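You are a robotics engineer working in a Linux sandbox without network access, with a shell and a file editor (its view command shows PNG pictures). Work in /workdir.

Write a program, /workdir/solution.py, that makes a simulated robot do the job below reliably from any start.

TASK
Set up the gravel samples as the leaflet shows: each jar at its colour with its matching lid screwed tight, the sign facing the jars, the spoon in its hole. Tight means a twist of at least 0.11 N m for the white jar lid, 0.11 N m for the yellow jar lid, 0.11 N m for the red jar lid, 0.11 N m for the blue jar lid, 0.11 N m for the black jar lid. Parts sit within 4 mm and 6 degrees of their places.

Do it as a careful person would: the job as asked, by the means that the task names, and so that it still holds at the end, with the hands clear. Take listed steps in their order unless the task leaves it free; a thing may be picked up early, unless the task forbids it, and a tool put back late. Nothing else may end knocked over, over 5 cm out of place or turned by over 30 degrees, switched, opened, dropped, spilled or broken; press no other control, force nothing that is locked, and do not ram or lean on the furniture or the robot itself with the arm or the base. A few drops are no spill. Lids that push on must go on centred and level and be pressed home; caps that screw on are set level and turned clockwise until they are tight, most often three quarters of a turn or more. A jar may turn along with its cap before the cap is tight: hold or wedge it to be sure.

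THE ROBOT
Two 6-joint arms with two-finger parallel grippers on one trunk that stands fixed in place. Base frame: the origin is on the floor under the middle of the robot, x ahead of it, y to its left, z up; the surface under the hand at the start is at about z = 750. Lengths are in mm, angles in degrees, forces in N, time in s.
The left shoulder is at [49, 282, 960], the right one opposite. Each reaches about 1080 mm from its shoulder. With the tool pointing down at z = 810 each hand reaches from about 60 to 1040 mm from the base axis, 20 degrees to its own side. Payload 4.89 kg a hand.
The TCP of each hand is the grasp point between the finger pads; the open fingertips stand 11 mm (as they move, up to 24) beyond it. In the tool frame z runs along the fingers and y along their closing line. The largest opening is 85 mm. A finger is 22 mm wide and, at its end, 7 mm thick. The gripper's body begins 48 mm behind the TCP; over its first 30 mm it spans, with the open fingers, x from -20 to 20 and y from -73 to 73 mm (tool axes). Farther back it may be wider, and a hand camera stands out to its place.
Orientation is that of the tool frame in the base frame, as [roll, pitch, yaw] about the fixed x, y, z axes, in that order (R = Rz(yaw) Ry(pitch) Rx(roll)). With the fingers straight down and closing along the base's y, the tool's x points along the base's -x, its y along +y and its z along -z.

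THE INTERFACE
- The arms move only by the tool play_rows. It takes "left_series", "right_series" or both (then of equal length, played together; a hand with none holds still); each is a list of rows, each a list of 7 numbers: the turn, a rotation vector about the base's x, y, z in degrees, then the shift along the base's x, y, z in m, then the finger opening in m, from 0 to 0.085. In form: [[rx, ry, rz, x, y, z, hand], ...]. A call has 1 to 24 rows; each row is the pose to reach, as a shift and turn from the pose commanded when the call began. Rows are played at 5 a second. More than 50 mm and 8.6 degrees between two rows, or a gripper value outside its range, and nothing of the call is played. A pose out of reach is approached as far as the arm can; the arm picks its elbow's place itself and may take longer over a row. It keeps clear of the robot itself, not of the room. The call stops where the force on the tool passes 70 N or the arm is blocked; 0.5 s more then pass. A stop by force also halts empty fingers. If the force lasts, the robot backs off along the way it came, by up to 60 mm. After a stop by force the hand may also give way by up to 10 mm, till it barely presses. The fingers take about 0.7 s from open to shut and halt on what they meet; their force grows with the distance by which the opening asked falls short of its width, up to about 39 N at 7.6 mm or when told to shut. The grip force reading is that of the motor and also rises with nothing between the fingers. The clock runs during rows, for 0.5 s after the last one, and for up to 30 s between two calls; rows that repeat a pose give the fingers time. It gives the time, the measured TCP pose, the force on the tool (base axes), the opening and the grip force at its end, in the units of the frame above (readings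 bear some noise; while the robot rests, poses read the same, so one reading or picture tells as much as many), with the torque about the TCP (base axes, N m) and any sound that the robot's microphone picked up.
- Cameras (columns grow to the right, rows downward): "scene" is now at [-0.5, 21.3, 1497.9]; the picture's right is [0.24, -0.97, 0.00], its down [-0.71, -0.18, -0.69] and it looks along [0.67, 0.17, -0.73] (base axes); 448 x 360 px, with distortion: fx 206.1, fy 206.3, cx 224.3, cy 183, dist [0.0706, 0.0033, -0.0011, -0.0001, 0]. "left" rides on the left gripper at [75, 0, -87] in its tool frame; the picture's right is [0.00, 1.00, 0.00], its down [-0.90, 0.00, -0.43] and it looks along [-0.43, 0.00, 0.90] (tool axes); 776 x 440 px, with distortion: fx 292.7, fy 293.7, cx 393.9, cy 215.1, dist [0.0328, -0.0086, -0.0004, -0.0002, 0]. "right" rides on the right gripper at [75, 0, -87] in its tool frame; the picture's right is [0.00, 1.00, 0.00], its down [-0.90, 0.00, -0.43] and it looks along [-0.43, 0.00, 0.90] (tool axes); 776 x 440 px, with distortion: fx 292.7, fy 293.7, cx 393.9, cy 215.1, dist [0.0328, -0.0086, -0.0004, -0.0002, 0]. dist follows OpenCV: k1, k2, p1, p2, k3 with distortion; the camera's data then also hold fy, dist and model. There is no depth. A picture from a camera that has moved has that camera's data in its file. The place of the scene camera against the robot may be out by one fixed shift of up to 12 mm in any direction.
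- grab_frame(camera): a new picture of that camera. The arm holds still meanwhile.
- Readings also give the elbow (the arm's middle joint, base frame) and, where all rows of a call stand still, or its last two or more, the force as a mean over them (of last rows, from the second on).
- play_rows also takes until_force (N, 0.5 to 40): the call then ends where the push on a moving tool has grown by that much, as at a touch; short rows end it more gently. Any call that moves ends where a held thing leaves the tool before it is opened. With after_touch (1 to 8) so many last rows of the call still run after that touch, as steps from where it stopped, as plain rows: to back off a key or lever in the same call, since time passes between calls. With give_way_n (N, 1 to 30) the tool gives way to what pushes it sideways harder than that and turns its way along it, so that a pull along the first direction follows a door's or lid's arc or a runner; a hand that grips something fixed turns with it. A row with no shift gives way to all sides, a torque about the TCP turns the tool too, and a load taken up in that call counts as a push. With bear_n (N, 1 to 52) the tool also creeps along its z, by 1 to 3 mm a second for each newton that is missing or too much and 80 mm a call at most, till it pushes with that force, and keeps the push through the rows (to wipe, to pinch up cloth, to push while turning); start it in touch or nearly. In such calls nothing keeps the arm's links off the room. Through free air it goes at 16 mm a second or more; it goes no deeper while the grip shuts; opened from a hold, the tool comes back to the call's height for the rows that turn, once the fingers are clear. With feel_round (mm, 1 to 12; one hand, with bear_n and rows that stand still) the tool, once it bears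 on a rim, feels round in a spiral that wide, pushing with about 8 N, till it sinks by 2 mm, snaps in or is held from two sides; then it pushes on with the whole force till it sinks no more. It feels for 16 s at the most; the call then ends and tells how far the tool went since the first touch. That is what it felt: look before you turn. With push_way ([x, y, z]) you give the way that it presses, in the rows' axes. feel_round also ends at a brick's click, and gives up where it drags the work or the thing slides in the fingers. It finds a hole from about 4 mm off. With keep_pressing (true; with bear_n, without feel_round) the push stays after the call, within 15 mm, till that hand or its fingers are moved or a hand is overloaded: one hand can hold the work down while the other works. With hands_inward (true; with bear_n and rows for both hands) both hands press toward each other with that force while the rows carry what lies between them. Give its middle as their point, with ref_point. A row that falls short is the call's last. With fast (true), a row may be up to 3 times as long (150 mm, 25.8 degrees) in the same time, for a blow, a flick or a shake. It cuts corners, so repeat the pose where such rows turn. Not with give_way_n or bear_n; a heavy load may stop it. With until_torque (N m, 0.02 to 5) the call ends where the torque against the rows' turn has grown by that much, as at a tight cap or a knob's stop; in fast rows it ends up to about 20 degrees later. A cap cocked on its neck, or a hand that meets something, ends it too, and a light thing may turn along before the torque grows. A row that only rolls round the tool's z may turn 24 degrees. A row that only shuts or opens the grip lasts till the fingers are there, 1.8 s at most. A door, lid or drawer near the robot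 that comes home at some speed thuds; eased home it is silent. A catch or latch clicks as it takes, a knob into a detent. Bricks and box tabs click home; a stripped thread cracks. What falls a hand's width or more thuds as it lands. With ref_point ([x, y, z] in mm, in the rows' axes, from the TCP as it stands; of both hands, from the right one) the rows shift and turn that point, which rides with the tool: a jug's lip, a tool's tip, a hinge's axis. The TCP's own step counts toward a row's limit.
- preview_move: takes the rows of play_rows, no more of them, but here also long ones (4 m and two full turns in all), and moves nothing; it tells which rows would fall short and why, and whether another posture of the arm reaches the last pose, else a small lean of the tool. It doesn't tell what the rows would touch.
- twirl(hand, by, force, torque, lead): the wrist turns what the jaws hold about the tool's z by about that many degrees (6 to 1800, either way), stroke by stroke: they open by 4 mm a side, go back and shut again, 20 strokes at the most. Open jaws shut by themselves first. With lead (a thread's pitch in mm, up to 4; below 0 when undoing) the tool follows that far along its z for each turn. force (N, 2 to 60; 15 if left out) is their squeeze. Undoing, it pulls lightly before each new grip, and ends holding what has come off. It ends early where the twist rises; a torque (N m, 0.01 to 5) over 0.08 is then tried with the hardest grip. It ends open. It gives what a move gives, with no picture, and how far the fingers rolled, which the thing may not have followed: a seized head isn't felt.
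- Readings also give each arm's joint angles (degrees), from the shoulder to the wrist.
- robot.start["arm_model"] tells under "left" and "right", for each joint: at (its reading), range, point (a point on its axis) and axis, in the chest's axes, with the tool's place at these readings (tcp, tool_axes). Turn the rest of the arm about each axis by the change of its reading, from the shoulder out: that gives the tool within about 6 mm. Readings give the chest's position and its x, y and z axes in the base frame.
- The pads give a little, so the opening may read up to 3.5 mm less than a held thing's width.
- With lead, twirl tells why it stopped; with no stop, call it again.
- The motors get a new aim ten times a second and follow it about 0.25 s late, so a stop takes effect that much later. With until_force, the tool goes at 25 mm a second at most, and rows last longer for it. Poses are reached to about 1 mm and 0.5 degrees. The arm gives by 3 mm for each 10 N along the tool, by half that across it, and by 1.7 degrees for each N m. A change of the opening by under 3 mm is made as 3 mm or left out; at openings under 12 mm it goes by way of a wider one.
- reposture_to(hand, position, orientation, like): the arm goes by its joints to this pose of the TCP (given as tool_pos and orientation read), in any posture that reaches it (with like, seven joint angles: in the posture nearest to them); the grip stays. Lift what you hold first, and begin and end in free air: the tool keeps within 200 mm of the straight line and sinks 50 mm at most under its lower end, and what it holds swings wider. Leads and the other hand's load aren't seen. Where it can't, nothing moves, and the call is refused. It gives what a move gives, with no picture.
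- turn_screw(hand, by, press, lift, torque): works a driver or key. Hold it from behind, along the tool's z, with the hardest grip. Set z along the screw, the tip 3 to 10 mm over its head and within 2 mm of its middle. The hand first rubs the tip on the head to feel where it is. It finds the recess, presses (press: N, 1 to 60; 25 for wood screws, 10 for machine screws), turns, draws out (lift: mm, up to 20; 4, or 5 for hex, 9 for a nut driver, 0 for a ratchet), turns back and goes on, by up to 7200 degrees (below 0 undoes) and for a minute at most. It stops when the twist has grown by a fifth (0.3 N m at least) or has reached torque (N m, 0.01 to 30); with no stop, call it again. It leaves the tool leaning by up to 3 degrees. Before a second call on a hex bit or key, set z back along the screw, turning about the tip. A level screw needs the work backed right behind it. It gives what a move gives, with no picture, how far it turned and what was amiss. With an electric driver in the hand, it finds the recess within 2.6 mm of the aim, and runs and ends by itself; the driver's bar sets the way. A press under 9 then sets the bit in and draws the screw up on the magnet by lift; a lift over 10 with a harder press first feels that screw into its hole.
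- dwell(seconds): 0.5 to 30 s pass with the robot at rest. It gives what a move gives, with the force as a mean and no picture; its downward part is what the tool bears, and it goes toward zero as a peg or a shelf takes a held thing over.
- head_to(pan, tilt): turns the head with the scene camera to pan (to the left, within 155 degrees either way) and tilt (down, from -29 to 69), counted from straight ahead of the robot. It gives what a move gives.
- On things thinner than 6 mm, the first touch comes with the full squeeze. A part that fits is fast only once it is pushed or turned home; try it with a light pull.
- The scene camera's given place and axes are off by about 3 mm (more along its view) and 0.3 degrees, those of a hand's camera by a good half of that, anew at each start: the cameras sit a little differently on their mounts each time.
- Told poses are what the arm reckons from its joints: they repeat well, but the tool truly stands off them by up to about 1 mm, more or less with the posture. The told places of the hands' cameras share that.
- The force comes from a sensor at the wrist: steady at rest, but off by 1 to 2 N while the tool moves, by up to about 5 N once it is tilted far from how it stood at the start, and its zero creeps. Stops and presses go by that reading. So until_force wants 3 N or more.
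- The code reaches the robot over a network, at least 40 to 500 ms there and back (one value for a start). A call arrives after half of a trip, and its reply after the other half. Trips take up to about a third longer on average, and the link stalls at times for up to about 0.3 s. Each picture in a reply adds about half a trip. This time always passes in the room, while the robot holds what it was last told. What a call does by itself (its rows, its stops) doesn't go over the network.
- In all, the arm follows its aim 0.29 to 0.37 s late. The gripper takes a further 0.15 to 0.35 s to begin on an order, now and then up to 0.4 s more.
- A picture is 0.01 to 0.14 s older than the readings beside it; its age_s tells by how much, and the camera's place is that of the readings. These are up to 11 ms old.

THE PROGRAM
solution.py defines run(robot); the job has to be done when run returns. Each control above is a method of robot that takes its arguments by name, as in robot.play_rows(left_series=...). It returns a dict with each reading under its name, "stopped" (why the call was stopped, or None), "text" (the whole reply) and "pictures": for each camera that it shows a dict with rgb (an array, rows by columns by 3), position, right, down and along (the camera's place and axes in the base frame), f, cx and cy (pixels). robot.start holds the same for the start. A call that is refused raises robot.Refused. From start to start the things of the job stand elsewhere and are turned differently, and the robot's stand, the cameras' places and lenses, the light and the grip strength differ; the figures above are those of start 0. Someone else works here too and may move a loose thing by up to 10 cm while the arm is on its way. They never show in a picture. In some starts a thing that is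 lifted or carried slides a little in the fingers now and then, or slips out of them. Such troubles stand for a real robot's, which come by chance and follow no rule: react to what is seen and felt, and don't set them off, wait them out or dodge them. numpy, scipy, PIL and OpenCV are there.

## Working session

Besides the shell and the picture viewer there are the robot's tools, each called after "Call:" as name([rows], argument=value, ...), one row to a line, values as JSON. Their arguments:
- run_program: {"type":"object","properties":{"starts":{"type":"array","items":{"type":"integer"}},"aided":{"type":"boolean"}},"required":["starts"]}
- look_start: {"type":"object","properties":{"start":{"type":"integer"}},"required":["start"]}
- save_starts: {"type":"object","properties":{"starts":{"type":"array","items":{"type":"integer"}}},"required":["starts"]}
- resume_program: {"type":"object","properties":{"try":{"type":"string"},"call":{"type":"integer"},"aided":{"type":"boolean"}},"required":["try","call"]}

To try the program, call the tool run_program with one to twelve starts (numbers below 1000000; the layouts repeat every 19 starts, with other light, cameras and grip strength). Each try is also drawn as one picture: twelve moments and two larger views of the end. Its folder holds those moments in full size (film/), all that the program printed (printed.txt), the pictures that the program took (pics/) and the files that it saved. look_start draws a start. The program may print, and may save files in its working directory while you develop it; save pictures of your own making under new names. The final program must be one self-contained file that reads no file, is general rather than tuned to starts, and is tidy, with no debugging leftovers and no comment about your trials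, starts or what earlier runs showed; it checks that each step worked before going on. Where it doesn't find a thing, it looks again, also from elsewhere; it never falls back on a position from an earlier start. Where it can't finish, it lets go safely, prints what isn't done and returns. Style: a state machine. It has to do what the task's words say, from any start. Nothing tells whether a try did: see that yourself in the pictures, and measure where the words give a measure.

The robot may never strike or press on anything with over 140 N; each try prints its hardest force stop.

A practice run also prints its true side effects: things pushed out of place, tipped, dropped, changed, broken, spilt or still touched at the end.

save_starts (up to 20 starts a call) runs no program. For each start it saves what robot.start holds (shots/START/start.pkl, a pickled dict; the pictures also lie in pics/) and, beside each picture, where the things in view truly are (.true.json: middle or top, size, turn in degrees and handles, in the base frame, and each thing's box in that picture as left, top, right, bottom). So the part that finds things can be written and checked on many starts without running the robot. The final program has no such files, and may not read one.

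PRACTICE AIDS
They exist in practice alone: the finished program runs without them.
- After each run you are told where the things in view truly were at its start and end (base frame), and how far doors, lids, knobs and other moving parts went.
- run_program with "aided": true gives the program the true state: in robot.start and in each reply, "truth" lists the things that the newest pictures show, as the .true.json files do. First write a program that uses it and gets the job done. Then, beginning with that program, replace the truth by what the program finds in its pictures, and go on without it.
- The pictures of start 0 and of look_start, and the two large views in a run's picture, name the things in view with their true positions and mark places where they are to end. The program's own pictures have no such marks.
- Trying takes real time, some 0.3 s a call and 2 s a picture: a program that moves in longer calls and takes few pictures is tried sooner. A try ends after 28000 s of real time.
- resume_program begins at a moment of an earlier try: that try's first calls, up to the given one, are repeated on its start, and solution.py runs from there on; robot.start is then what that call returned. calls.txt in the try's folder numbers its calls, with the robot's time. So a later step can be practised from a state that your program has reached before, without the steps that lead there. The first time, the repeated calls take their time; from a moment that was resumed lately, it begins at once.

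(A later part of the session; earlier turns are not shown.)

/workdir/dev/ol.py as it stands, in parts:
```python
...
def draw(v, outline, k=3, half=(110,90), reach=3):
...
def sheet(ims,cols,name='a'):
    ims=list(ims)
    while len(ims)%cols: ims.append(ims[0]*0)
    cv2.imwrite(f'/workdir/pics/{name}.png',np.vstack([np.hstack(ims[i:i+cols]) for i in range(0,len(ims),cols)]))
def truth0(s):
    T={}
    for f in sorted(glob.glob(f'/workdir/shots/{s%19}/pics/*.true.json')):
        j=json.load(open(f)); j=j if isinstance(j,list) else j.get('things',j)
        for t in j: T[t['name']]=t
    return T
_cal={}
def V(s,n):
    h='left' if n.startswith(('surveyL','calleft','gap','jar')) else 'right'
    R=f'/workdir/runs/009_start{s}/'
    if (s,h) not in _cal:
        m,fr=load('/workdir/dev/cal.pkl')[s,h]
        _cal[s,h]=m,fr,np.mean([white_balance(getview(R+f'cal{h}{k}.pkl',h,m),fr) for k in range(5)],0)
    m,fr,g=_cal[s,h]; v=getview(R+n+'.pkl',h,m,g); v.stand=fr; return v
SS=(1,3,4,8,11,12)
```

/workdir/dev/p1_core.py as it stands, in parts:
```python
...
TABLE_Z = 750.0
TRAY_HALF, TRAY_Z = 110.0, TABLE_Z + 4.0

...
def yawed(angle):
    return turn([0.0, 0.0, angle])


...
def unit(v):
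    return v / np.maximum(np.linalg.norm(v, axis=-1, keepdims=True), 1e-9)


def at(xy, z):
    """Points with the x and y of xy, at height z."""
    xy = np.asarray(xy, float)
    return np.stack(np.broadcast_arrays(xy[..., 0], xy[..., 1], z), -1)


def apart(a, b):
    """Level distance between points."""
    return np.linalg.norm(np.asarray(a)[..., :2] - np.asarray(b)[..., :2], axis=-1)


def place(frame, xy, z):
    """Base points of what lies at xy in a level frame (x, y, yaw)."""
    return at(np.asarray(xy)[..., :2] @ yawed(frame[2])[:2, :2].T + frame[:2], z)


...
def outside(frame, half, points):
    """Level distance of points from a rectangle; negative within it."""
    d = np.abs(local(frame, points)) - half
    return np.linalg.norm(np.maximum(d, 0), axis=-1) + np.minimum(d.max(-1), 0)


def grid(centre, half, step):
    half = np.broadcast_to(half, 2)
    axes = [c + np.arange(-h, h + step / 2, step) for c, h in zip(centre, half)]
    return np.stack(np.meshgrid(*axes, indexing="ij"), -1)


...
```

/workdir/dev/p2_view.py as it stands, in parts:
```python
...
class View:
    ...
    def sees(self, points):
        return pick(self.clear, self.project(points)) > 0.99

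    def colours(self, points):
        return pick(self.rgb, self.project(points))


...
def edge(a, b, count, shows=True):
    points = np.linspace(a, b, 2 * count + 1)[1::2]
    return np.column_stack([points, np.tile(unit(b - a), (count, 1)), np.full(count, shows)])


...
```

View /workdir/pics/a.png

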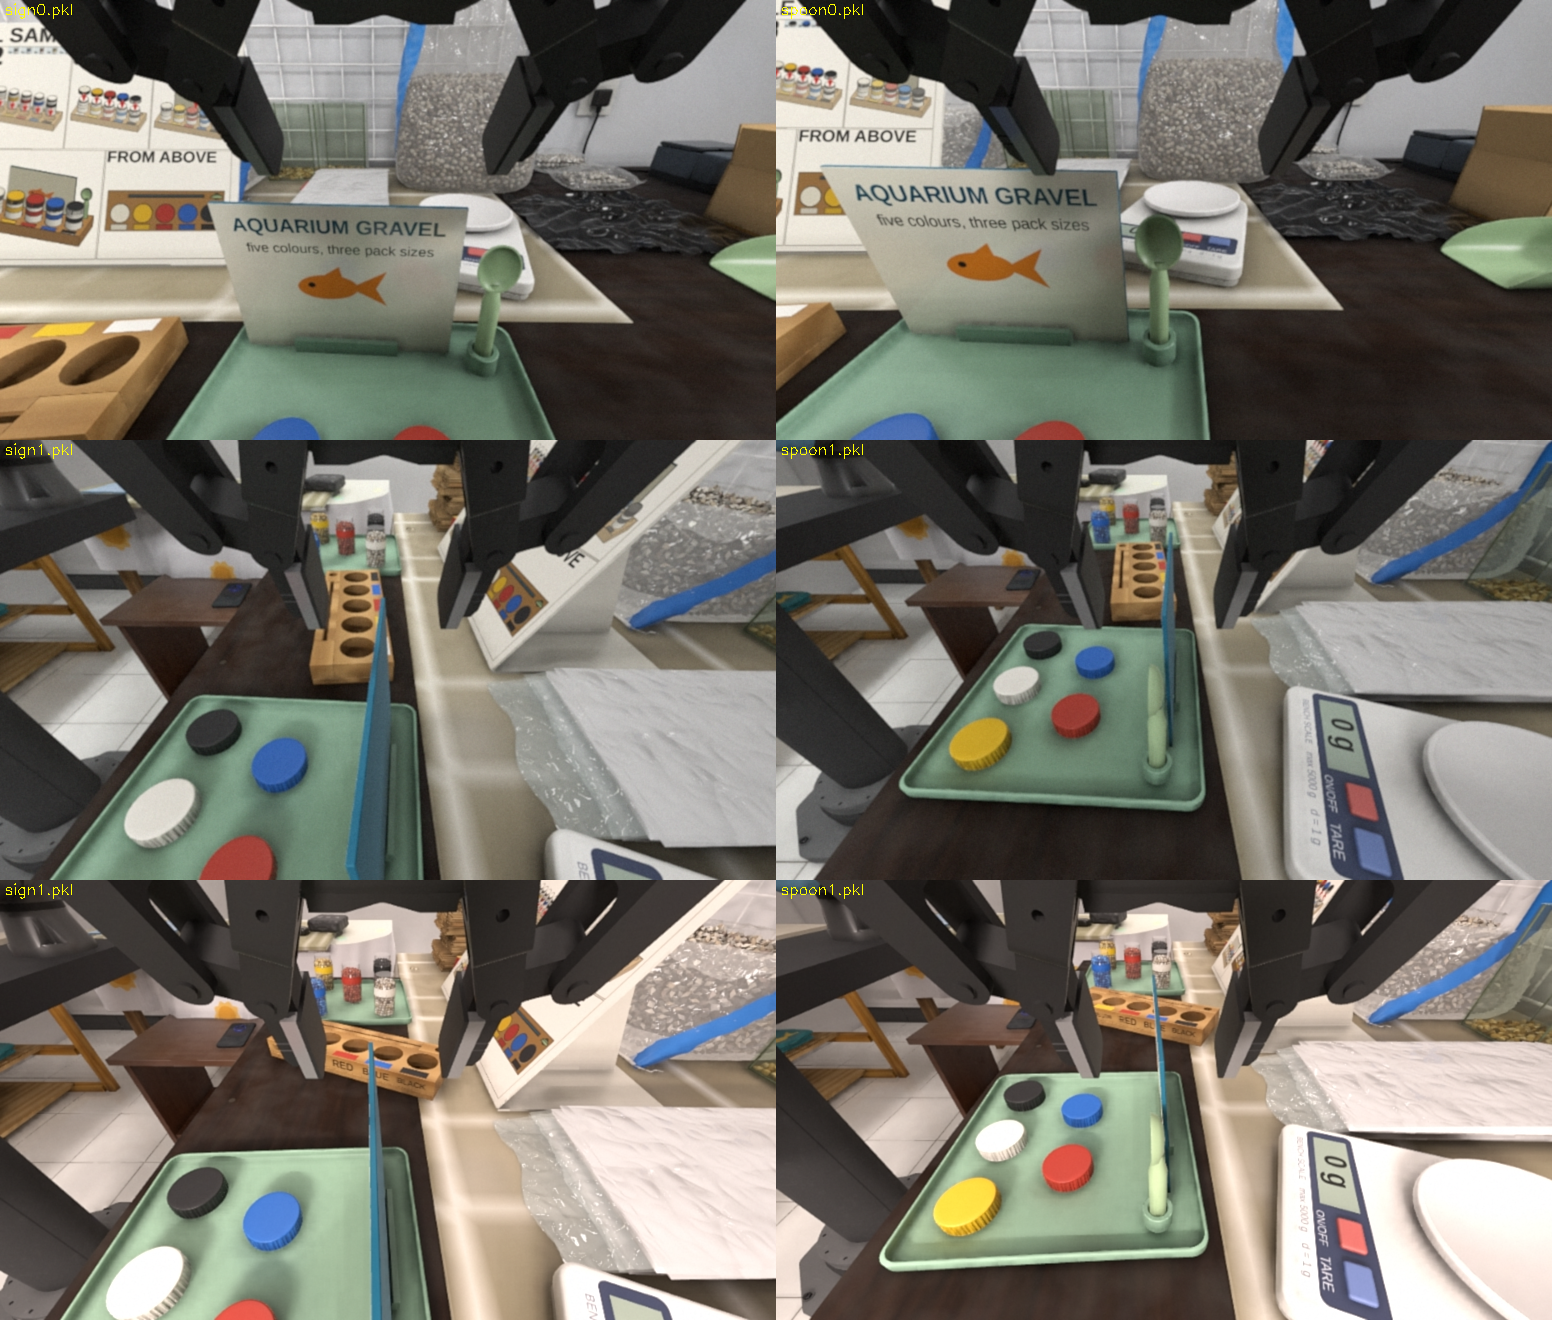

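```bash
cd /workdir; cat > dev/p4_things.py <<'E'

# ---------------------------------------------------------------- seeing the other things

# Ranges of log(red / green), log(blue / green) and log(green) in a balanced picture.
TINTS = {
    "white": ((-0.09, 0.10), (-0.16, 0.08), (4.72, 9.0)),
    "yellow": ((-0.03, 0.20), (-9.0, -0.19), (4.3, 9.0)),
    "red": ((0.25, 9.0), (-0.27, 0.05), (3.6, 5.2)),
    "blue": ((-9.0, -0.08), (0.14, 9.0), (3.6, 9.0)),
    "black": ((-0.08, 0.07), (-0.07, 0.08), (0.0, 4.72)),
    "tray": ((-0.33, -0.10), (-0.22, -0.02), (4.2, 9.0)),
    "table": ((0.02, 0.32), (-0.24, 0.04), (0.0, 4.6)),
    "spoon": ((-0.28, -0.08), (-0.45, -0.21), (4.0, 9.0)),
    "fish": ((0.33, 9.0), (-9.0, -0.62), (4.0, 9.0)),
}


def tinted(view, points, tint):
    """1 where the points show that tint, 0 where they don't or are out of sight."""
    r, g, b = np.moveaxis(np.log(view.colours(points) + 10.0), -1, 0)
    match = view.sees(points)
    for value, (low, high) in zip((r - g, b - g, g), TINTS[tint]):
        match = match & (value > low) & (value < high)
    return np.float32(match)


def averaged(image, kernel):
    return cv2.filter2D(image, -1, np.float32(kernel) / kernel.sum(), borderType=cv2.BORDER_CONSTANT)


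def search_spot(view, tint, heights, radius, area):
    """How well an upright round thing of that tint stands out at each place of an area."""
    step = area[1, 0, 0] - area[0, 0, 0]
    r = apart(grid([0, 0], step * np.ceil((radius + 20) / step), step), [0, 0])
    layers = [tinted(view, at(area, z), tint) for z in heights]
    inner = np.mean([averaged(layer, r < radius) for layer in layers], axis=0)
    return inner - averaged(layers[len(layers) // 2], (r > radius + 10) & (r < radius + 20))


def drum(foot, axis, radius, heights, eye):
    """The near arcs and the two flanks of a cylinder between two heights."""
    out = np.cross(axis, np.cross(eye - foot, axis))
    u, v = unit(out), np.cross(axis, unit(out))
    graze = np.arccos(min(radius / np.linalg.norm(out), 0.999))
    low, high = (foot + h * axis for h in heights)
    angles = np.degrees(graze) * np.linspace(-0.9, 0.9, 13)
    arcs = [arc(end, u, v, radius, angles, graze > 0.7) for end in (low, high)]
    flanks = [radius * (np.cos(graze) * u + side * np.sin(graze) * v) for side in (-1, 1)]
    count = int((heights[1] - heights[0]) / 3)
    return np.vstack(arcs), np.vstack([edge(low + f, high + f, count, graze > 0.7) for f in flanks])


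def jar_outline(foot, axes, eye):
    return np.vstack(drum(foot, axes[:, 2], JAR_R + 0.2, BAND, eye))


def lid_outline(foot, axes, eye):
    top = foot + LID_H * axes[:, 2] * ((eye - foot) @ axes[:, 2] > 0)
    away = unit(np.cross(axes[:, 2], np.cross(foot - eye, axes[:, 2])))
    far = arc(top, away, np.cross(axes[:, 2], away), LID_R, np.linspace(-95, 95, 17))
    return np.vstack([far, *drum(foot, axes[:, 2], LID_R, (0.0, LID_H), eye)])


def find_tray(view, centre, rim_z, step=5.0):
    """The frame of the tray nearest the centre, and how sure it is."""
    area = grid(centre, 420.0, step)
    green = tinted(view, at(area, rim_z), "tray")
    patch = grid([0, 0], 185.0, step)
    best = (-9.0, None)
    for yaw in range(-135, -45, 5):
        gap = outside(np.array([0.0, 0.0, yaw]), TRAY_HALF, patch)
        score = averaged(green, gap < 0) - averaged(green, (gap > 3) & (gap < 20))
        score = score * (score > 0.35) - apart(area, centre) / 1500
        if score.max() > best[0]:
            best = (score.max(), [*area.reshape(-1, 2)[score.argmax()], yaw])

    def shape(frame, eye):
        rim = place(frame, TRAY_HALF * np.array([[-1, -1], [1, -1], [1, 1], [-1, 1]]), rim_z)
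        return np.vstack([edge(rim[i - 1], rim[i], 14)[1:-1] for i in range(4)])

    return fit([view], shape, best[1], [10.0, 10.0, 5.0], (6, 4, 2))


def find_table_edge(view, behind):
    """A frame on the table's front edge, with its x onto the table, and how sure it is."""
    ys = np.arange(-200.0, 201.0, 10.0)
    xs = np.arange(-400.0, 0.0, 2.0)
    best = (-1.0, None)
    for yaw in np.arange(-20.0, 21.0, 2.0):
        frame = np.array([*behind[:2], yaw])
        points = place(frame, np.stack(np.meshgrid(xs, ys, indexing="ij"), -1), TABLE_Z)
        seen = view.sees(points)
        share = (2 * tinted(view, points, "table") - seen).mean(1)
        rise = np.correlate(share, np.repeat([-1.0, 1.0], 6), "same")
        score = rise - 0.5 * np.cumsum(np.maximum(share, 0))
        if score.max() > best[0]:
            best = (score.max(), [*place(frame, [xs[score.argmax()], 0.0], 0)[:2], yaw])
    if best[1] is None:
        return None, 0.0
    return fit([view], lambda q, eye: edge(*place(q, [[0, ys[0]], [0, ys[-1]]], TABLE_Z), len(ys)),
               best[1], [10.0, 0.1, 3.0])

E
cat > dev/t3.py <<'E'
exec(open('/workdir/dev/ol.py').read())
ims=[];im2=[]
edge0=[515,665,615,665,715,615,615,615,615,665,665,665,615,665,665,565,515,565,615]
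I3=np.eye(3)
for s in SS:
    T=truth0(s); st=V(s,'gap').stand
    for n,k,z,side in (('surveyL','jar tray',762,1),('jars','jar tray',762,1),('surveyR','lid tray',770,-1),('lids','lid tray',770,-1)):
        t=time.time(); f,q=find_tray(V(s,n),st[:2]+[0,280*side],z); print(s,n,f-[*T[k]['centre'][:2],T[k]['yaw']],round(q,2),round(time.time()-t,2),end=' | ')
    print('\n edge',edge0[s],find_table_edge(V(s,'gap'),st))
    for kind,nm,hs,r,ol,ns in (('jar',' gravel jar',[774,790,806],15,jar_outline,('surveyL','jars')),('lid',' jar lid',[767],19,lid_outline,('surveyR','lids'))):
      for c in COLOURS:
        tr=np.array(T[c+nm]['centre'][:2]); out=[]
        for n in ns+(kind+'_'+c,):
            v=V(s,n); area=grid(T[kind+' tray']['centre'][:2],220,2.5); sc=search_spot(v,c,hs,r,area)*(outside(st,STAND_HALF,area)>15)
            p=area.reshape(-1,2)[sc.argmax()]; second=sc[apart(area,p)>50].max(); out+= [f'{apart(p,tr):.0f} {sc.max():.2f}/{second:.2f}']
        sh=lambda q,e: ol(at(q,754.),I3,e)
        q,ql=fit([v],sh,p,[4.,4.]); print('  ',kind,c.ljust(7),' | '.join(out),q-tr,round(ql,2))
        (ims if kind=='jar' else im2).append(draw(v,sh(q,v.eye),3,(50,45)))
sheet(ims,5); sheet(im2,5,'b')
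E
python3 dev/t3.py
```

```text
1 surveyL [ 0.17 -0.21 -0.48] 0.88 0.12 | 1 jars [ 1.34 -0.01 -0.28] 0.88 0.11 | 1 surveyR [-7.57  1.23 -0.38] 0.69 0.15 | 1 lids [-5.27  2.08 -0.47] 0.46 0.11 | 
 edge 665 (array([672.05, -47.19,   0.  ]), np.float64(1.0))
   jar white   16 0.66/0.61 | 4 0.88/0.74 | 6 0.76/0.70 [ 1.86 -3.5 ] 0.82
   jar yellow  11 0.79/0.66 | 252 0.68/0.66 | 5 0.92/0.46 [ 1.48 -3.16] 0.79
   jar red     8 0.79/0.62 | 5 0.96/0.24 | 6 0.93/0.12 [ 1.56 -3.15] 0.65
   jar blue    10 0.78/0.12 | 1 0.95/0.02 | 4 0.91/0.00 [ 1.87 -2.93] 0.68
   jar black   14 0.75/0.54 | 7 0.99/0.69 | 7 0.92/0.55 [ 1.75 -3.32] 0.56
   lid white   7 1.00/0.83 | 3 1.00/0.66 | 5 1.00/0.80 [ 0.03 -1.84] 0.82
   lid yellow  8 1.00/0.80 | 4 1.00/0.08 | 7 1.00/0.00 [-4.4  -2.41] 0.29
   lid red     8 1.00/0.02 | 3 1.00/0.29 | 5 1.00/0.05 [-0.16 -1.71] 0.94
   lid blue    10 1.00/0.08 | 6 1.00/0.05 | 6 1.00/0.18 [-3.34 -1.8 ] 0.16
   lid black   4 0.93/0.40 | 2 1.00/0.10 | 2 1.00/0.08 [ 0.29 -0.64] 0.84
3 surveyL [-1.44 -1.02 -0.24] 0.94 0.11 | 3 jars [ 0.88 -0.33 -0.12] 0.81 0.1 | 3 surveyR [-5.55  0.46  0.35] 0.88 0.14 | 3 lids [-2.05 -1.38  2.33] 0.31 0.12 | 
 edge 665 (array([671.82, -13.73,  -0.05]), np.float64(1.0))
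   jar white   303 0.78/0.73 | 5 0.89/0.70 | 5 0.81/0.61 [ 1.2  -3.55] 0.76
   jar yellow  7 0.78/0.68 | 6 0.57/0.17 | 6 0.94/0.18 [ 1.83 -4.09] 0.71
   jar red     5 0.80/0.63 | 5 0.95/0.38 | 6 0.89/0.03 [ 1.   -3.42] 0.65
   jar blue    7 0.80/0.05 | 2 0.93/0.05 | 7 0.91/0.00 [ 2.34 -4.27] 0.56
   jar black   11 0.73/0.52 | 6 0.99/0.66 | 6 0.94/0.56 [ 0.8  -3.52] 0.62
   lid white   5 1.00/0.72 | 3 1.00/0.63 | 4 1.00/0.84 [ 0.6  -0.88] 0.82
   lid yellow  4 1.00/0.69 | 4 1.00/0.06 | 5 1.00/0.00 [-3.85 -2.69] 0.25
   lid red     6 1.00/0.21 | 3 1.00/0.27 | 5 1.00/0.02 [-3.99 -1.98] 0.31
   lid blue    7 1.00/0.54 | 3 1.00/0.28 | 5 1.00/0.16 [-3.26 -2.5 ] 0.29
   lid black   1 0.90/0.67 | 1 0.99/0.14 | 1 1.00/0.21 [ 0.22 -0.59] 0.9
4 surveyL [-2.21 -4.95 -0.47] 0.85 0.1 | 4 jars [ 0.3  -1.72 -0.23] 0.88 0.1 | 4 surveyR [-9.95 -2.29  0.11] 0.77 0.13 | 4 lids [-0.17 -3.6  -0.36] 0.54 0.1 | 
 edge 715 (array([720.98, 106.96,  -0.15]), np.float64(1.0))
   jar white   187 0.79/0.64 | 128 0.79/0.76 | 135 0.58/0.58 [  -2.99 -133.11] 0.35
   jar yellow  9 0.68/0.57 | 2 0.99/0.65 | 6 0.93/0.54 [ 0.8  -4.85] 0.65
   jar red     8 0.71/0.32 | 5 0.96/0.83 | 8 0.89/0.16 [ 0.21 -5.1 ] 0.71
   jar blue    17 0.74/0.29 | 4 0.95/0.08 | 8 0.91/0.17 [-0.57 -7.07] 0.38
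   jar black   29 0.65/0.23 | 5 0.98/0.63 | 8 0.83/0.06 [ 4.81 -2.47] 0.62
   lid white   7 1.00/0.81 | 2 1.00/0.67 | 5 1.00/0.69 [-0.77 -0.33] 0.8
   lid yellow  8 1.00/0.77 | 3 1.00/0.08 | 6 1.00/0.00 [-5.65 -0.79] 0.31
   lid red     9 1.00/0.15 | 4 1.00/0.27 | 6 1.00/0.01 [-3.19 -1.2 ] 0.31
   lid blue    9 1.00/0.45 | 6 1.00/0.71 | 6 1.00/0.00 [-3.27 -1.21] 0.33
   lid black   4 0.97/0.86 | 2 1.00/0.14 | 1 1.00/0.36 [-0.14 -0.03] 0.92Traceback (most recent call last):
  File "/workdir/dev/t3.py", line 8, in <module>
    t=time.time(); f,q=find_tray(V(s,n),st[:2]+[0,280*side],z); print(s,n,f-[*T[k]['centre'][:2],T[k]['yaw']],round(q,2),round(time.time()-t,2),end=' | ')
                                                                              ~^^^
KeyError: 'jar tray'
```

View /workdir/pics/a.png

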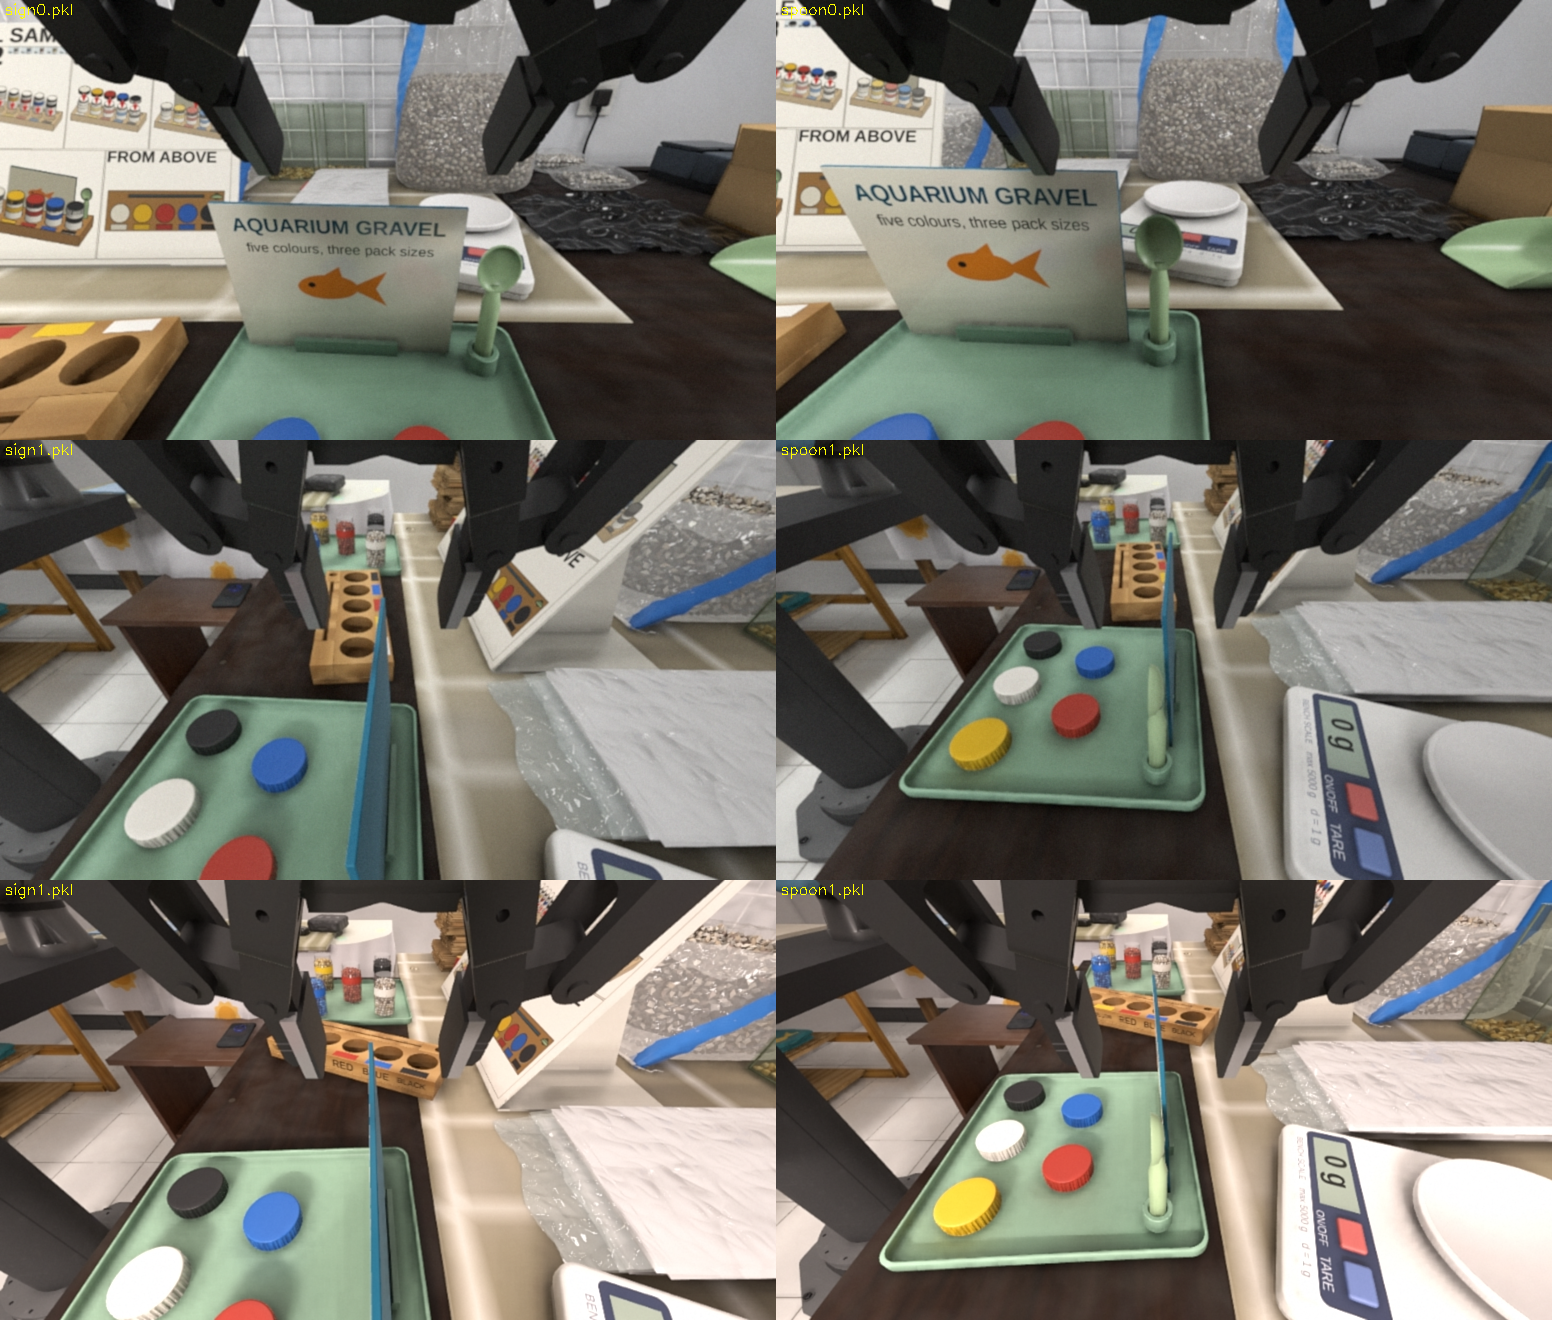

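```bash
cd /workdir; python3 - <<'E'
s=open('dev/p4_things.py').read()
a=s.index('def search_spot'); b=s.index('def drum')
s=s[:a]+'''def search_spot(view, tint, heights, radius, area):
    """How well an upright round thing of that tint stands out at each place of an area."""
    step = area[1, 0, 0] - area[0, 0, 0]
    patch = grid([0, 0], step * np.ceil((radius + 16) / step), step)
    r = apart(patch, [0, 0])
    ring = (r > radius + 6) & (r < radius + 16)
    layers = [cv2.blur(tinted(view, at(area, z), tint), (3, 3)) for z in np.linspace(*heights, 3)]
    solid = np.min(layers, axis=0)
    sectors = [ring & (patch @ yawed(a)[:2, 0] > 0.7 * r) for a in range(0, 360, 45)]
    return averaged(solid, r < radius) - np.max([averaged(solid, s) for s in sectors], axis=0)


'''+s[b:]
s=s.replace("def find_tray(view, centre, rim_z, step=5.0)","def find_tray(view, centre, step=5.0)").replace("rim_z","RIM_Z")
open('dev/p4_things.py','w').write(s)
s=open('dev/p1_core.py').read()
s=s.replace("TRAY_HALF, TRAY_Z = 110.0, TABLE_Z + 4.0","TRAY_HALF, TRAY_Z, RIM_Z = 110.0, TABLE_Z + 4.0, TABLE_Z + 12.0")
open('dev/p1_core.py','w').write(s)
s=open('dev/t3.py').read()
s=s.replace("[0,280*side],z)","[0,280*side])").replace("[774,790,806],15","[757,806],17").replace("[767],19","[754,767.5],20.5")
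open('dev/t3.py','w').write(s)
s=open('dev/ol.py').read()
s=s.replace("    return T\n","    T.setdefault('jar tray',T['red gravel jar']); T.setdefault('lid tray',dict(centre=(np.array(T['red jar lid']['centre'])+T['blue jar lid']['centre'])/2,yaw=T['red jar lid']['yaw']))\n    return T\n")
open('dev/ol.py','w').write(s)
E
python3 dev/t3.py
```

```text
1 surveyL [ 0.17 -0.21 -0.48] 0.88 0.12 | 1 jars [ 1.34 -0.01 -0.28] 0.88 0.1 | 1 surveyR [-3.08 -0.39 -0.44] 0.77 0.15 | 1 lids [-0.45 -0.69 -0.46] 0.83 0.11 | 
 edge 665 (array([672.05, -47.19,   0.  ]), np.float64(1.0))
   jar white   16 0.73/0.58 | 4 0.85/0.42 | 4 0.74/0.35 [ 1.78 -3.51] 0.82
   jar yellow  6 0.92/0.72 | 254 0.57/0.30 | 4 0.86/0.01 [ 1.46 -3.18] 0.79
   jar red     5 0.70/0.18 | 4 0.75/0.03 | 6 0.70/0.02 [ 1.56 -3.15] 0.65
   jar blue    4 0.86/0.00 | 4 0.88/0.00 | 4 0.89/0.00 [ 1.87 -2.93] 0.68
   jar black   7 0.72/0.12 | 7 0.70/0.24 | 7 0.64/0.54 [ 1.75 -3.32] 0.56
   lid white   3 0.87/0.46 | 3 0.93/0.40 | 3 0.89/0.34 [ 0.03 -1.82] 0.82
   lid yellow  2 0.92/0.48 | 2 0.94/0.01 | 2 0.92/0.00 [-0.07 -1.6 ] 0.94
   lid red     1 0.84/0.00 | 1 0.89/0.04 | 1 0.88/0.00 [-0.15 -1.7 ] 0.94
   lid blue    0 0.86/0.00 | 0 0.91/0.01 | 0 0.90/0.00 [-0.54 -0.87] 0.94
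   lid black   1 0.57/0.20 | 1 0.80/0.02 | 2 0.76/0.04 [ 0.29 -0.65] 0.84
3 surveyL [-1.44 -1.02 -0.24] 0.94 0.12 | 3 jars [ 0.88 -0.33 -0.12] 0.81 0.1 | 3 surveyR [-1.03 -0.86  0.5 ] 0.77 0.14 | 3 lids [ 0.64 -1.19  0.29] 0.83 0.11 | 
 edge 665 (array([671.82, -13.73,  -0.05]), np.float64(1.0))
   jar white   16 0.59/0.46 | 5 0.89/0.52 | 2 0.74/0.36 [ 1.2  -3.55] 0.76
   jar yellow  5 0.90/0.30 | 3 0.34/0.00 | 4 0.87/0.01 [ 0.95 -4.01] 0.76
   jar red     5 0.65/0.14 | 2 0.70/0.04 | 5 0.63/0.00 [ 0.95 -3.42] 0.62
   jar blue    3 0.89/0.00 | 5 0.91/0.00 | 5 0.91/0.00 [ 1.51 -3.44] 0.71
   jar black   6 0.72/0.11 | 8 0.75/0.23 | 6 0.66/0.51 [ 0.8  -3.52] 0.62
   lid white   3 0.88/0.55 | 1 0.93/0.35 | 1 0.89/0.40 [ 0.6  -0.87] 0.82
   lid yellow  4 0.90/0.39 | 1 0.94/0.02 | 1 0.91/0.00 [ 0.45 -1.92] 0.9
   lid red     4 0.82/0.01 | 3 0.88/0.04 | 1 0.88/0.00 [ 0.01 -1.09] 0.96
   lid blue    3 0.87/0.09 | 0 0.90/0.10 | 0 0.89/0.01 [ 0.81 -1.2 ] 0.94
   lid black   1 0.54/0.39 | 1 0.80/0.08 | 2 0.76/0.05 [ 0.22 -0.59] 0.9
4 surveyL [-2.21 -4.95 -0.47] 0.85 0.11 | 4 jars [ 0.3  -1.72 -0.23] 0.88 0.1 | 4 surveyR [-4.89 -1.11 -0.14] 0.88 0.13 | 4 lids [-0.7  -0.75 -0.41] 0.79 0.1 | 
 edge 715 (array([720.98, 106.96,  -0.15]), np.float64(1.0))
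   jar white   76 0.51/0.49 | 268 0.56/0.37 | 152 0.42/0.42 [106.17 104.07] 0.21
   jar yellow  4 0.73/0.18 | 1 0.89/0.33 | 6 0.88/0.43 [ 0.8  -4.85] 0.65
   jar red     5 0.37/0.00 | 2 0.71/0.47 | 8 0.65/0.00 [ 0.21 -5.1 ] 0.71
   jar blue    4 0.89/0.00 | 6 0.88/0.00 | 6 0.87/0.00 [ 1.03 -5.18] 0.59
   jar black   15 0.17/0.00 | 5 0.77/0.07 | 8 0.76/0.00 [ 4.81 -2.47] 0.62
   lid white   2 0.85/0.35 | 2 0.91/0.29 | 2 0.89/0.26 [-0.77 -0.33] 0.82
   lid yellow  1 0.91/0.35 | 1 0.93/0.01 | 1 0.91/0.00 [-1.31 -0.37] 0.96
   lid red     1 0.85/0.01 | 1 0.89/0.03 | 1 0.90/0.00 [-1.19 -0.46] 1.0
   lid blue    0 0.89/0.08 | 0 0.91/0.33 | 0 0.90/0.00 [-1.01 -0.42] 1.0
   lid black   144 0.63/0.56 | 1 0.83/0.09 | 2 0.77/0.25 [-0.14 -0.03] 0.92
8 surveyL [-1.31 -1.62 -0.87] 0.9 0.11 | 8 jars [ 0.58 -1.09 -0.48] 0.85 0.1 | 8 surveyR [-3.18  0.25 -0.14] 0.92 0.13 | 8 lids [-8.11  0.61  0.01] 0.58 0.11 | 
 edge 615 (array([621.11, 150.48,  -0.02]), np.float64(1.0))
   jar white   11 0.80/0.56 | 3 0.87/0.47 | 3 0.77/0.35 [ 0.6  -3.33] 0.76
   jar yellow  4 0.92/0.30 | 2 0.66/0.38 | 4 0.90/0.03 [ 0.77 -4.14] 0.68
   jar red     2 0.70/0.00 | 2 0.63/0.06 | 8 0.64/0.00 [-0.23 -4.6 ] 0.62
   jar blue    2 0.88/0.00 | 5 0.87/0.00 | 5 0.89/0.00 [ 0.18 -4.05] 0.62
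   jar black   5 0.68/0.05 | 8 0.76/0.11 | 6 0.65/0.23 [ 0.45 -3.78] 0.5
   lid white   1 0.88/0.37 | 2 0.92/0.53 | 1 0.88/0.26 [-1.02 -0.14] 0.86
   lid yellow  1 0.92/0.27 | 1 0.92/0.02 | 2 0.91/0.00 [-0.6   0.06] 0.96
   lid red     0 0.87/0.02 | 0 0.89/0.03 | 0 0.89/0.00 [-0.57  0.69] 0.98
   lid blue    1 0.89/0.21 | 1 0.91/0.08 | 1 0.90/0.00 [-0.58  0.46] 0.96
   lid black   2 0.59/0.19 | 2 0.79/0.14 | 2 0.76/0.14 [-0.58 -0.07] 0.92
11 surveyL [-3.29  0.61 -0.11] 0.67 0.11 | 11 jars [-1.49 -0.01 -0.07] 0.77 0.11 | 11 surveyR [-1.98  0.75 -0.01] 0.77 0.14 | 11 lids [-0.01  1.06 -0.19] 0.79 0.1 | 
 edge 665 (array([669.89,  40.28,   0.07]), np.float64(1.0))
   jar white   173 0.64/0.35 | 6 0.62/0.39 | 4 0.60/0.42 [-0.99 -2.87] 0.74
   jar yellow  4 0.88/0.67 | 206 0.60/0.60 | 3 0.87/0.00 [-1.77 -2.63] 0.74
   jar red     2 0.56/0.16 | 2 0.63/0.01 | 6 0.56/0.00 [-1.34 -2.99] 0.68
   jar blue    3 0.83/0.00 | 5 0.89/0.00 | 5 0.89/0.00 [-1.71 -2.8 ] 0.71
   jar black   4 0.60/0.10 | 4 0.74/0.27 | 5 0.63/0.50 [-2.   -2.55] 0.53
   lid white   3 0.84/0.33 | 2 0.92/0.41 | 2 0.88/0.29 [-0.46  1.53] 0.76
   lid yellow  2 0.90/0.55 | 2 0.92/0.02 | 2 0.91/0.00 [-0.88  1.4 ] 0.9
   lid red     1 0.84/0.00 | 1 0.88/0.00 | 3 0.88/0.00 [-0.06  1.26] 1.0
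   lid blue    2 0.88/0.18 | 1 0.90/0.00 | 1 0.89/0.00 [-0.55  1.01] 0.92
   lid black   1 0.54/0.29 | 1 0.77/0.25 | 2 0.73/0.24 [0.01 1.7 ] 0.9
12 surveyL [-0.17  0.69 -0.26] 0.92 0.11 | 12 jars [0.93 0.29 0.1 ] 0.75 0.11 | 12 surveyR [-1.36 -2.22  0.45] 0.83 0.14 | 12 lids [-0.04 -1.6   0.39] 0.85 0.1 | 
 edge 615 (array([621.55,   6.32,   0.23]), np.float64(1.0))
   jar white   197 0.64/0.63 | 5 0.68/0.48 | 2 0.67/0.46 [ 1.22 -1.61] 0.74
   jar yellow  4 0.89/0.43 | 4 0.25/0.02 | 4 0.86/0.00 [ 1.21 -2.29] 0.68
   jar red     5 0.67/0.20 | 2 0.69/0.02 | 6 0.64/0.00 [ 3.82 -3.14] 0.38
   jar blue    4 0.87/0.00 | 5 0.88/0.00 | 3 0.88/0.00 [ 1.56 -1.9 ] 0.68
   jar black   5 0.76/0.15 | 6 0.76/0.13 | 6 0.67/0.49 [ 2.22 -2.25] 0.53
   lid white   3 0.84/0.38 | 1 0.91/0.40 | 1 0.89/0.41 [-0.45 -1.83] 0.82
   lid yellow  2 0.87/0.35 | 2 0.92/0.01 | 2 0.92/0.00 [-0.46 -1.73] 0.92
   lid red     4 0.85/0.01 | 4 0.89/0.01 | 1 0.90/0.00 [-0.76 -1.51] 0.96
   lid blue    3 0.89/0.05 | 1 0.90/0.09 | 2 0.90/0.00 [-0.73 -1.16] 0.88
   lid black   4 0.68/0.13 | 1 0.83/0.00 | 1 0.78/0.04 [-0.31 -1.26] 0.84
```

View /workdir/pics/a.png

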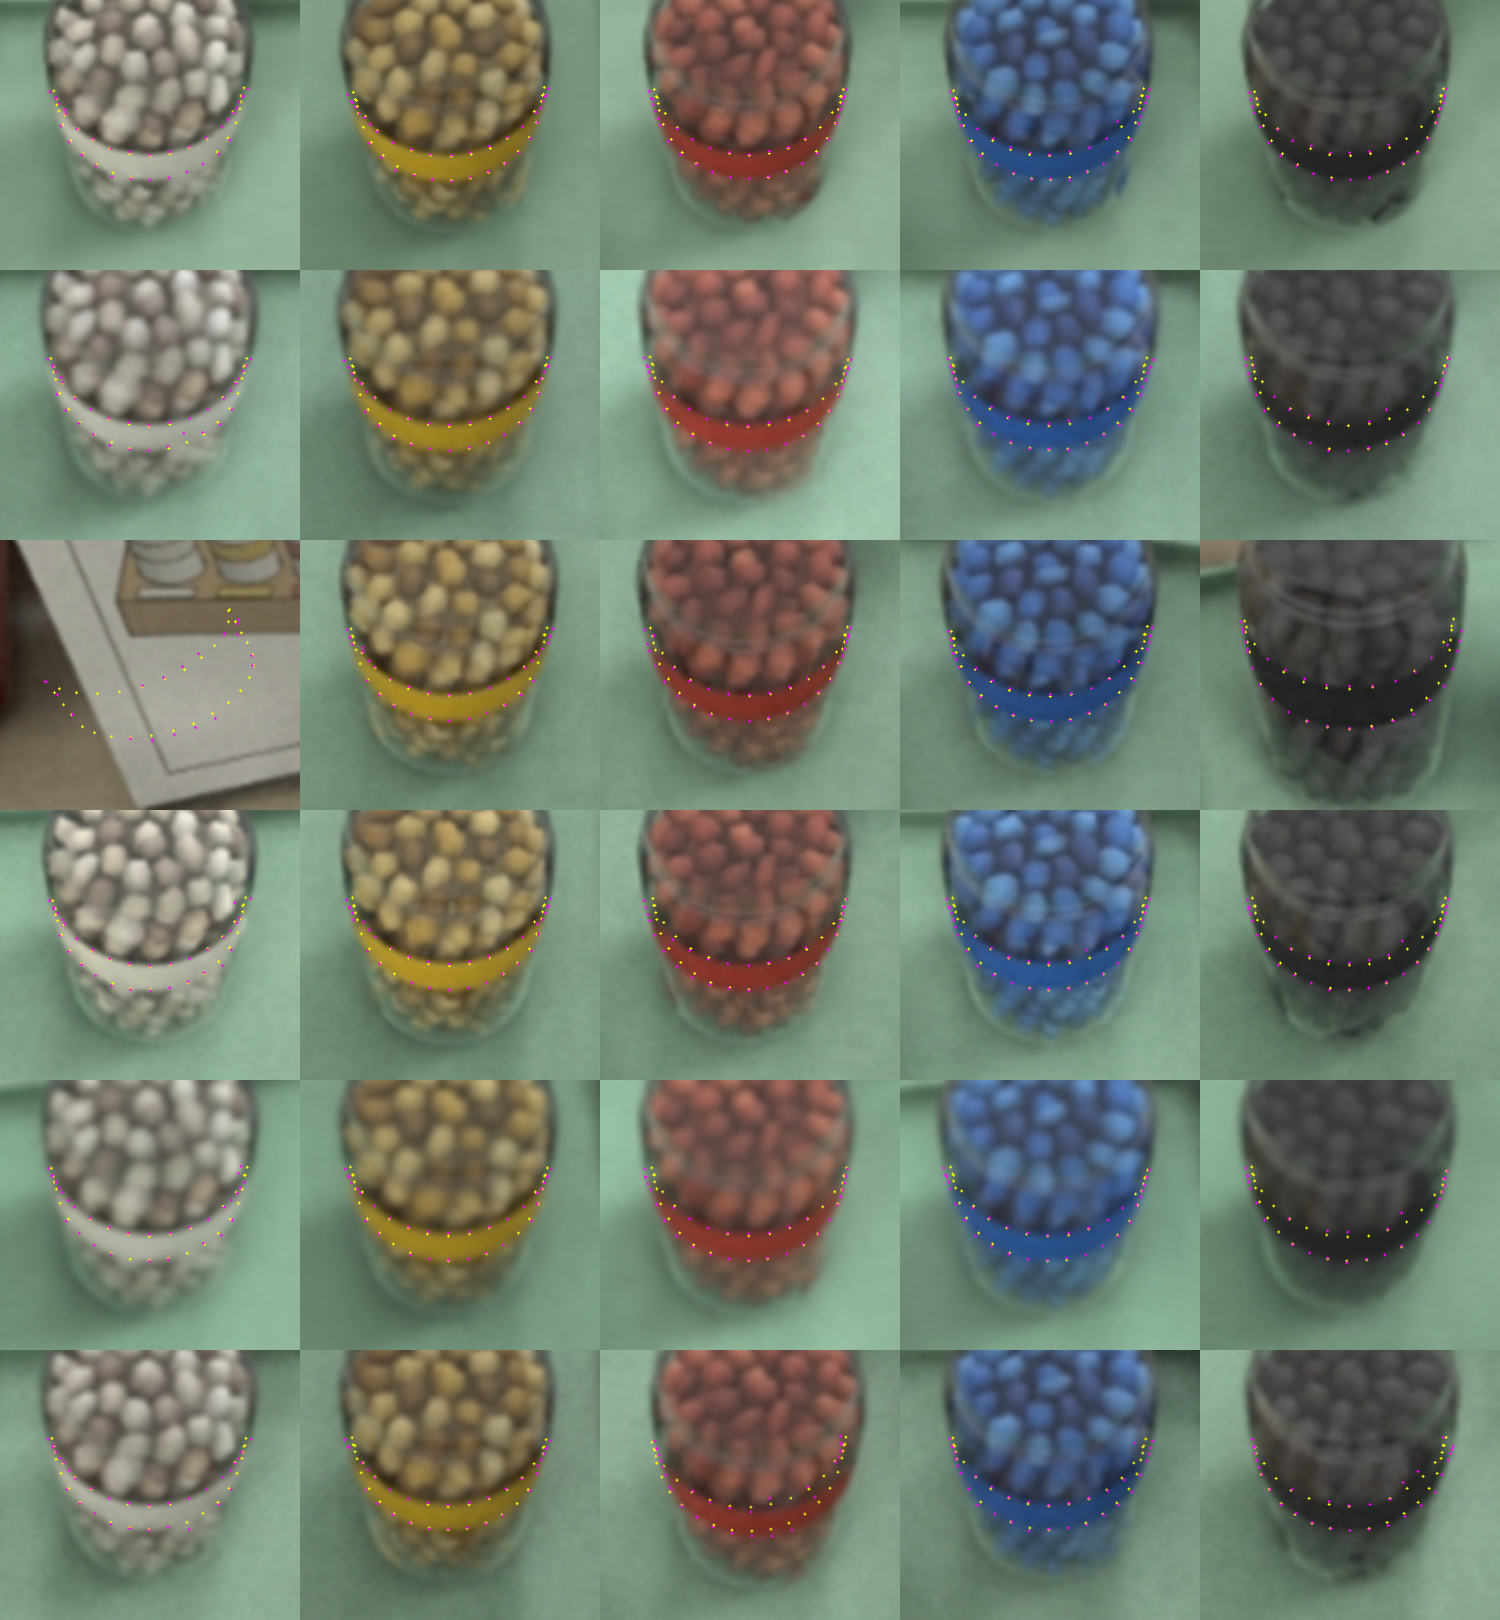

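```bash
cd /workdir; cat > dev/t4.py <<'E'
exec(open('/workdir/dev/ol.py').read())
A=[];B=[]
for s in SS:
    T=truth0(s)
    vs=[V(s,'jar_'+c) for c in COLOURS]
    for c in ('white','yellow','red','blue'):
        tr=np.array(T[c+' gravel jar']['centre'][:2])+(vs[0].stand[:2]-T['wooden sample stand']['centre'][:2])
        sh=lambda q,e: np.vstack(drum(at(q[:2],754.+q[2]),UP,q[4],(0,13.),e)+tuple([drum(at(q[:2],754.+q[3]),UP,q[4],(-13.,0),e)[0][13:]]))[np.r_[0:13,26:47]]
        q,ql=fit(vs,sh,[*tr,35,47.5,19.2],[3,3,3,3,1],(3,2,2)); A.append([*(q[:2]-tr),*q[2:],ql])
    vs=[V(s,'lid_'+c) for c in COLOURS]
    for c in COLOURS:
        tr=np.array(T[c+' jar lid']['centre'][:2])+(vs[0].stand[:2]-T['wooden sample stand']['centre'][:2])
        def sh(q,e):
            foot=at(q[:2],754.); away=unit((foot-e)*[1,1,0]); arcs,fl=drum(foot,UP,q[4],(q[2],q[2]+13),e)
            return np.vstack([arc(foot+UP*q[3],away,np.cross(UP,away),q[5],np.linspace(-95,95,17)),arc(foot+UP*q[3],away,np.cross(UP,away),q[6],np.linspace(110,250,13)),arcs[:13],fl])
        q,ql=fit(vs,sh,[*tr,0,13.5,20.5,20.5,20.5],[3,3,3,3,1,1,1],(3,2,2)); B.append([*(q[:2]-tr),*q[2:],ql])
A=np.array(A).reshape(6,4,-1);print(np.median(A,0));print(np.median(A,1))
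B=np.array(B).reshape(6,5,-1);print(np.median(B,0));print(np.median(B,1))
for s in SS:
  for n in ('calleft1','jars','jar_white','jar_red','jar_black'):
    v=V(s,n); T=truth0(s)
    f=lambda c:(np.log(np.median(c.reshape(-1,3),0)+10)@np.array([[1,0,0],[-1,-1,1],[0,1,0]]))
    print(s,n,f(v.rgb[400:430,100:200]),f(v.colours(at(grid(T['white gravel jar']['centre'][:2],9,1),806))),f(v.colours(at(grid(np.array(T['red gravel jar']['centre'][:2])+[0,-60],9,1),754))))
E
python3 dev/t4.py
```

```text
[[-0.29  0.03 37.6  50.64 19.23  0.86]
 [ 0.33  0.06 37.15 50.29 19.16  0.89]
 [ 0.14 -0.02 37.52 50.39 19.23  0.89]
 [ 0.14  0.05 37.21 50.11 19.23  0.86]]
[[ 0.71 -0.03 37.15 50.29 19.23  0.87]
 [ 0.19  0.1  37.29 50.24 19.21  0.86]
 [ 0.18  0.04 37.28 50.25 19.2   0.87]
 [-0.65 -0.51 37.53 50.53 19.25  0.89]
 [-0.69 -0.06 37.45 50.26 19.19  0.87]
 [ 0.33  0.55 37.63 50.56 19.22  0.86]]
[[ 0.02 -0.05  0.88 13.17 20.54 20.39 20.46  0.88]
 [-0.12 -0.14  0.28 13.32 20.52 20.26 20.4   0.92]
 [-0.34 -0.12  0.78 13.11 20.61 20.34 20.3   0.96]
 [-0.48 -0.04  0.98 13.31 20.62 20.42 20.31  0.94]
 [ 0.13  0.26  0.96 13.23 20.7  20.38 20.27  0.9 ]]
[[ 0.66 -0.11  0.87 13.39 20.54 20.38 20.3   0.92]
 [ 0.53  0.26  0.72 13.02 20.62 20.42 20.44  0.92]
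 [-0.3  -0.17  0.69 13.06 20.68 20.38 20.32  0.9 ]
 [-0.43 -0.65  1.41 13.85 20.61 20.28 20.26  0.92]
 [-0.77  0.24  0.83 13.16 20.6  20.35 20.36  0.92]
 [-0.09 -0.05  0.98 13.53 20.59 20.32 20.46  0.87]]
1 calleft1 [-0.01 -0.01  3.46] [ 0.03 -0.08  5.04] [-0.19 -0.15  5.12]
1 jars [-0.01 -0.01  4.02] [ 0.03 -0.08  5.05] [-0.19 -0.14  5.09]
1 jar_white [-0.01 -0.06  3.86] [ 0.04 -0.08  4.96] [-0.2  -0.14  5.11]
1 jar_red [ 0.01 -0.05  3.87] [-0.07 -0.04  3.94] [-0.07 -0.13  4.98]
1 jar_black [ 0.01 -0.05  3.8 ] [ 0.03 -0.1   4.98] [ 0.23 -0.1   4.39]
3 calleft1 [-0.01  0.    3.96] [ 0.03 -0.05  5.13] [-0.2  -0.12  5.2 ]
3 jars [ 0.01 -0.03  3.97] [ 0.03 -0.06  5.13] [-0.21 -0.13  5.14]
3 jar_white [ 0.   -0.05  3.9 ] [ 0.03 -0.06  4.97] [-0.21 -0.12  5.11]
3 jar_red [ 0.01 -0.03  4.  ] [-0.05 -0.02  4.04] [-0.06 -0.09  5.11]
3 jar_black [ 0.02 -0.03  3.83] [ 0.03 -0.07  4.99] [ 0.25 -0.1   4.53]
4 calleft1 [-0.01 -0.    3.79] [ 0.02 -0.06  5.11] [-0.2  -0.14  5.21]
4 jars [ 0.02 -0.03  3.87] [ 0.03 -0.08  5.02] [-0.2  -0.13  5.09]
4 jar_white [ 0.03 -0.04  3.38] [ 0.03 -0.06  4.95] [-0.2  -0.13  5.05]
4 jar_red [ 0.01 -0.05  3.79] [-0.04 -0.05  4.06] [-0.02 -0.11  4.96]
4 jar_black [ 0.04 -0.05  3.51] [ 0.02 -0.08  5.  ] [ 0.38 -0.09  4.5 ]
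8 calleft1 [-0.03  0.01  3.87] [ 0.03 -0.08  5.  ] [-0.21 -0.15  5.07]
8 jars [-0.   -0.03  4.04] [ 0.02 -0.09  5.09] [-0.22 -0.15  5.04]
8 jar_white [-0.01 -0.04  4.01] [ 0.05 -0.09  5.  ] [-0.22 -0.15  5.07]
8 jar_red [-0.01 -0.03  3.93] [-0.07 -0.02  3.99] [-0.03 -0.11  4.95]
8 jar_black [-0.02 -0.02  3.89] [ 0.03 -0.09  5.01] [ 0.24 -0.1   4.51]
11 calleft1 [-0.03 -0.01  3.74] [ 0.01 -0.08  5.01] [-0.23 -0.16  5.02]
11 jars [-0.01 -0.04  3.82] [ 0.02 -0.09  5.08] [-0.23 -0.15  5.  ]
11 jar_white [-0.02 -0.05  3.84] [ 0.02 -0.08  4.89] [-0.23 -0.15  4.98]
11 jar_red [-0.02 -0.05  3.84] [-0.02 -0.05  4.03] [-0.06 -0.1   4.95]
11 jar_black [-0.01 -0.04  3.79] [ 0.02 -0.09  5.01] [ 0.25 -0.1   4.47]
12 calleft1 [ 0.01 -0.    3.66] [ 0.03 -0.08  5.1 ] [-0.19 -0.14  5.13]
12 jars [ 0.01 -0.01  3.91] [ 0.03 -0.07  5.  ] [-0.18 -0.14  5.01]
12 jar_white [ 0.01 -0.05  3.81] [ 0.04 -0.08  4.94] [-0.19 -0.13  5.08]
12 jar_red [ 0.03 -0.06  3.77] [-0.03 -0.04  3.95] [-0.08 -0.11  4.99]
12 jar_black [ 0.03 -0.04  3.8 ] [ 0.04 -0.08  5.05] [ 0.27 -0.1   4.48]
```

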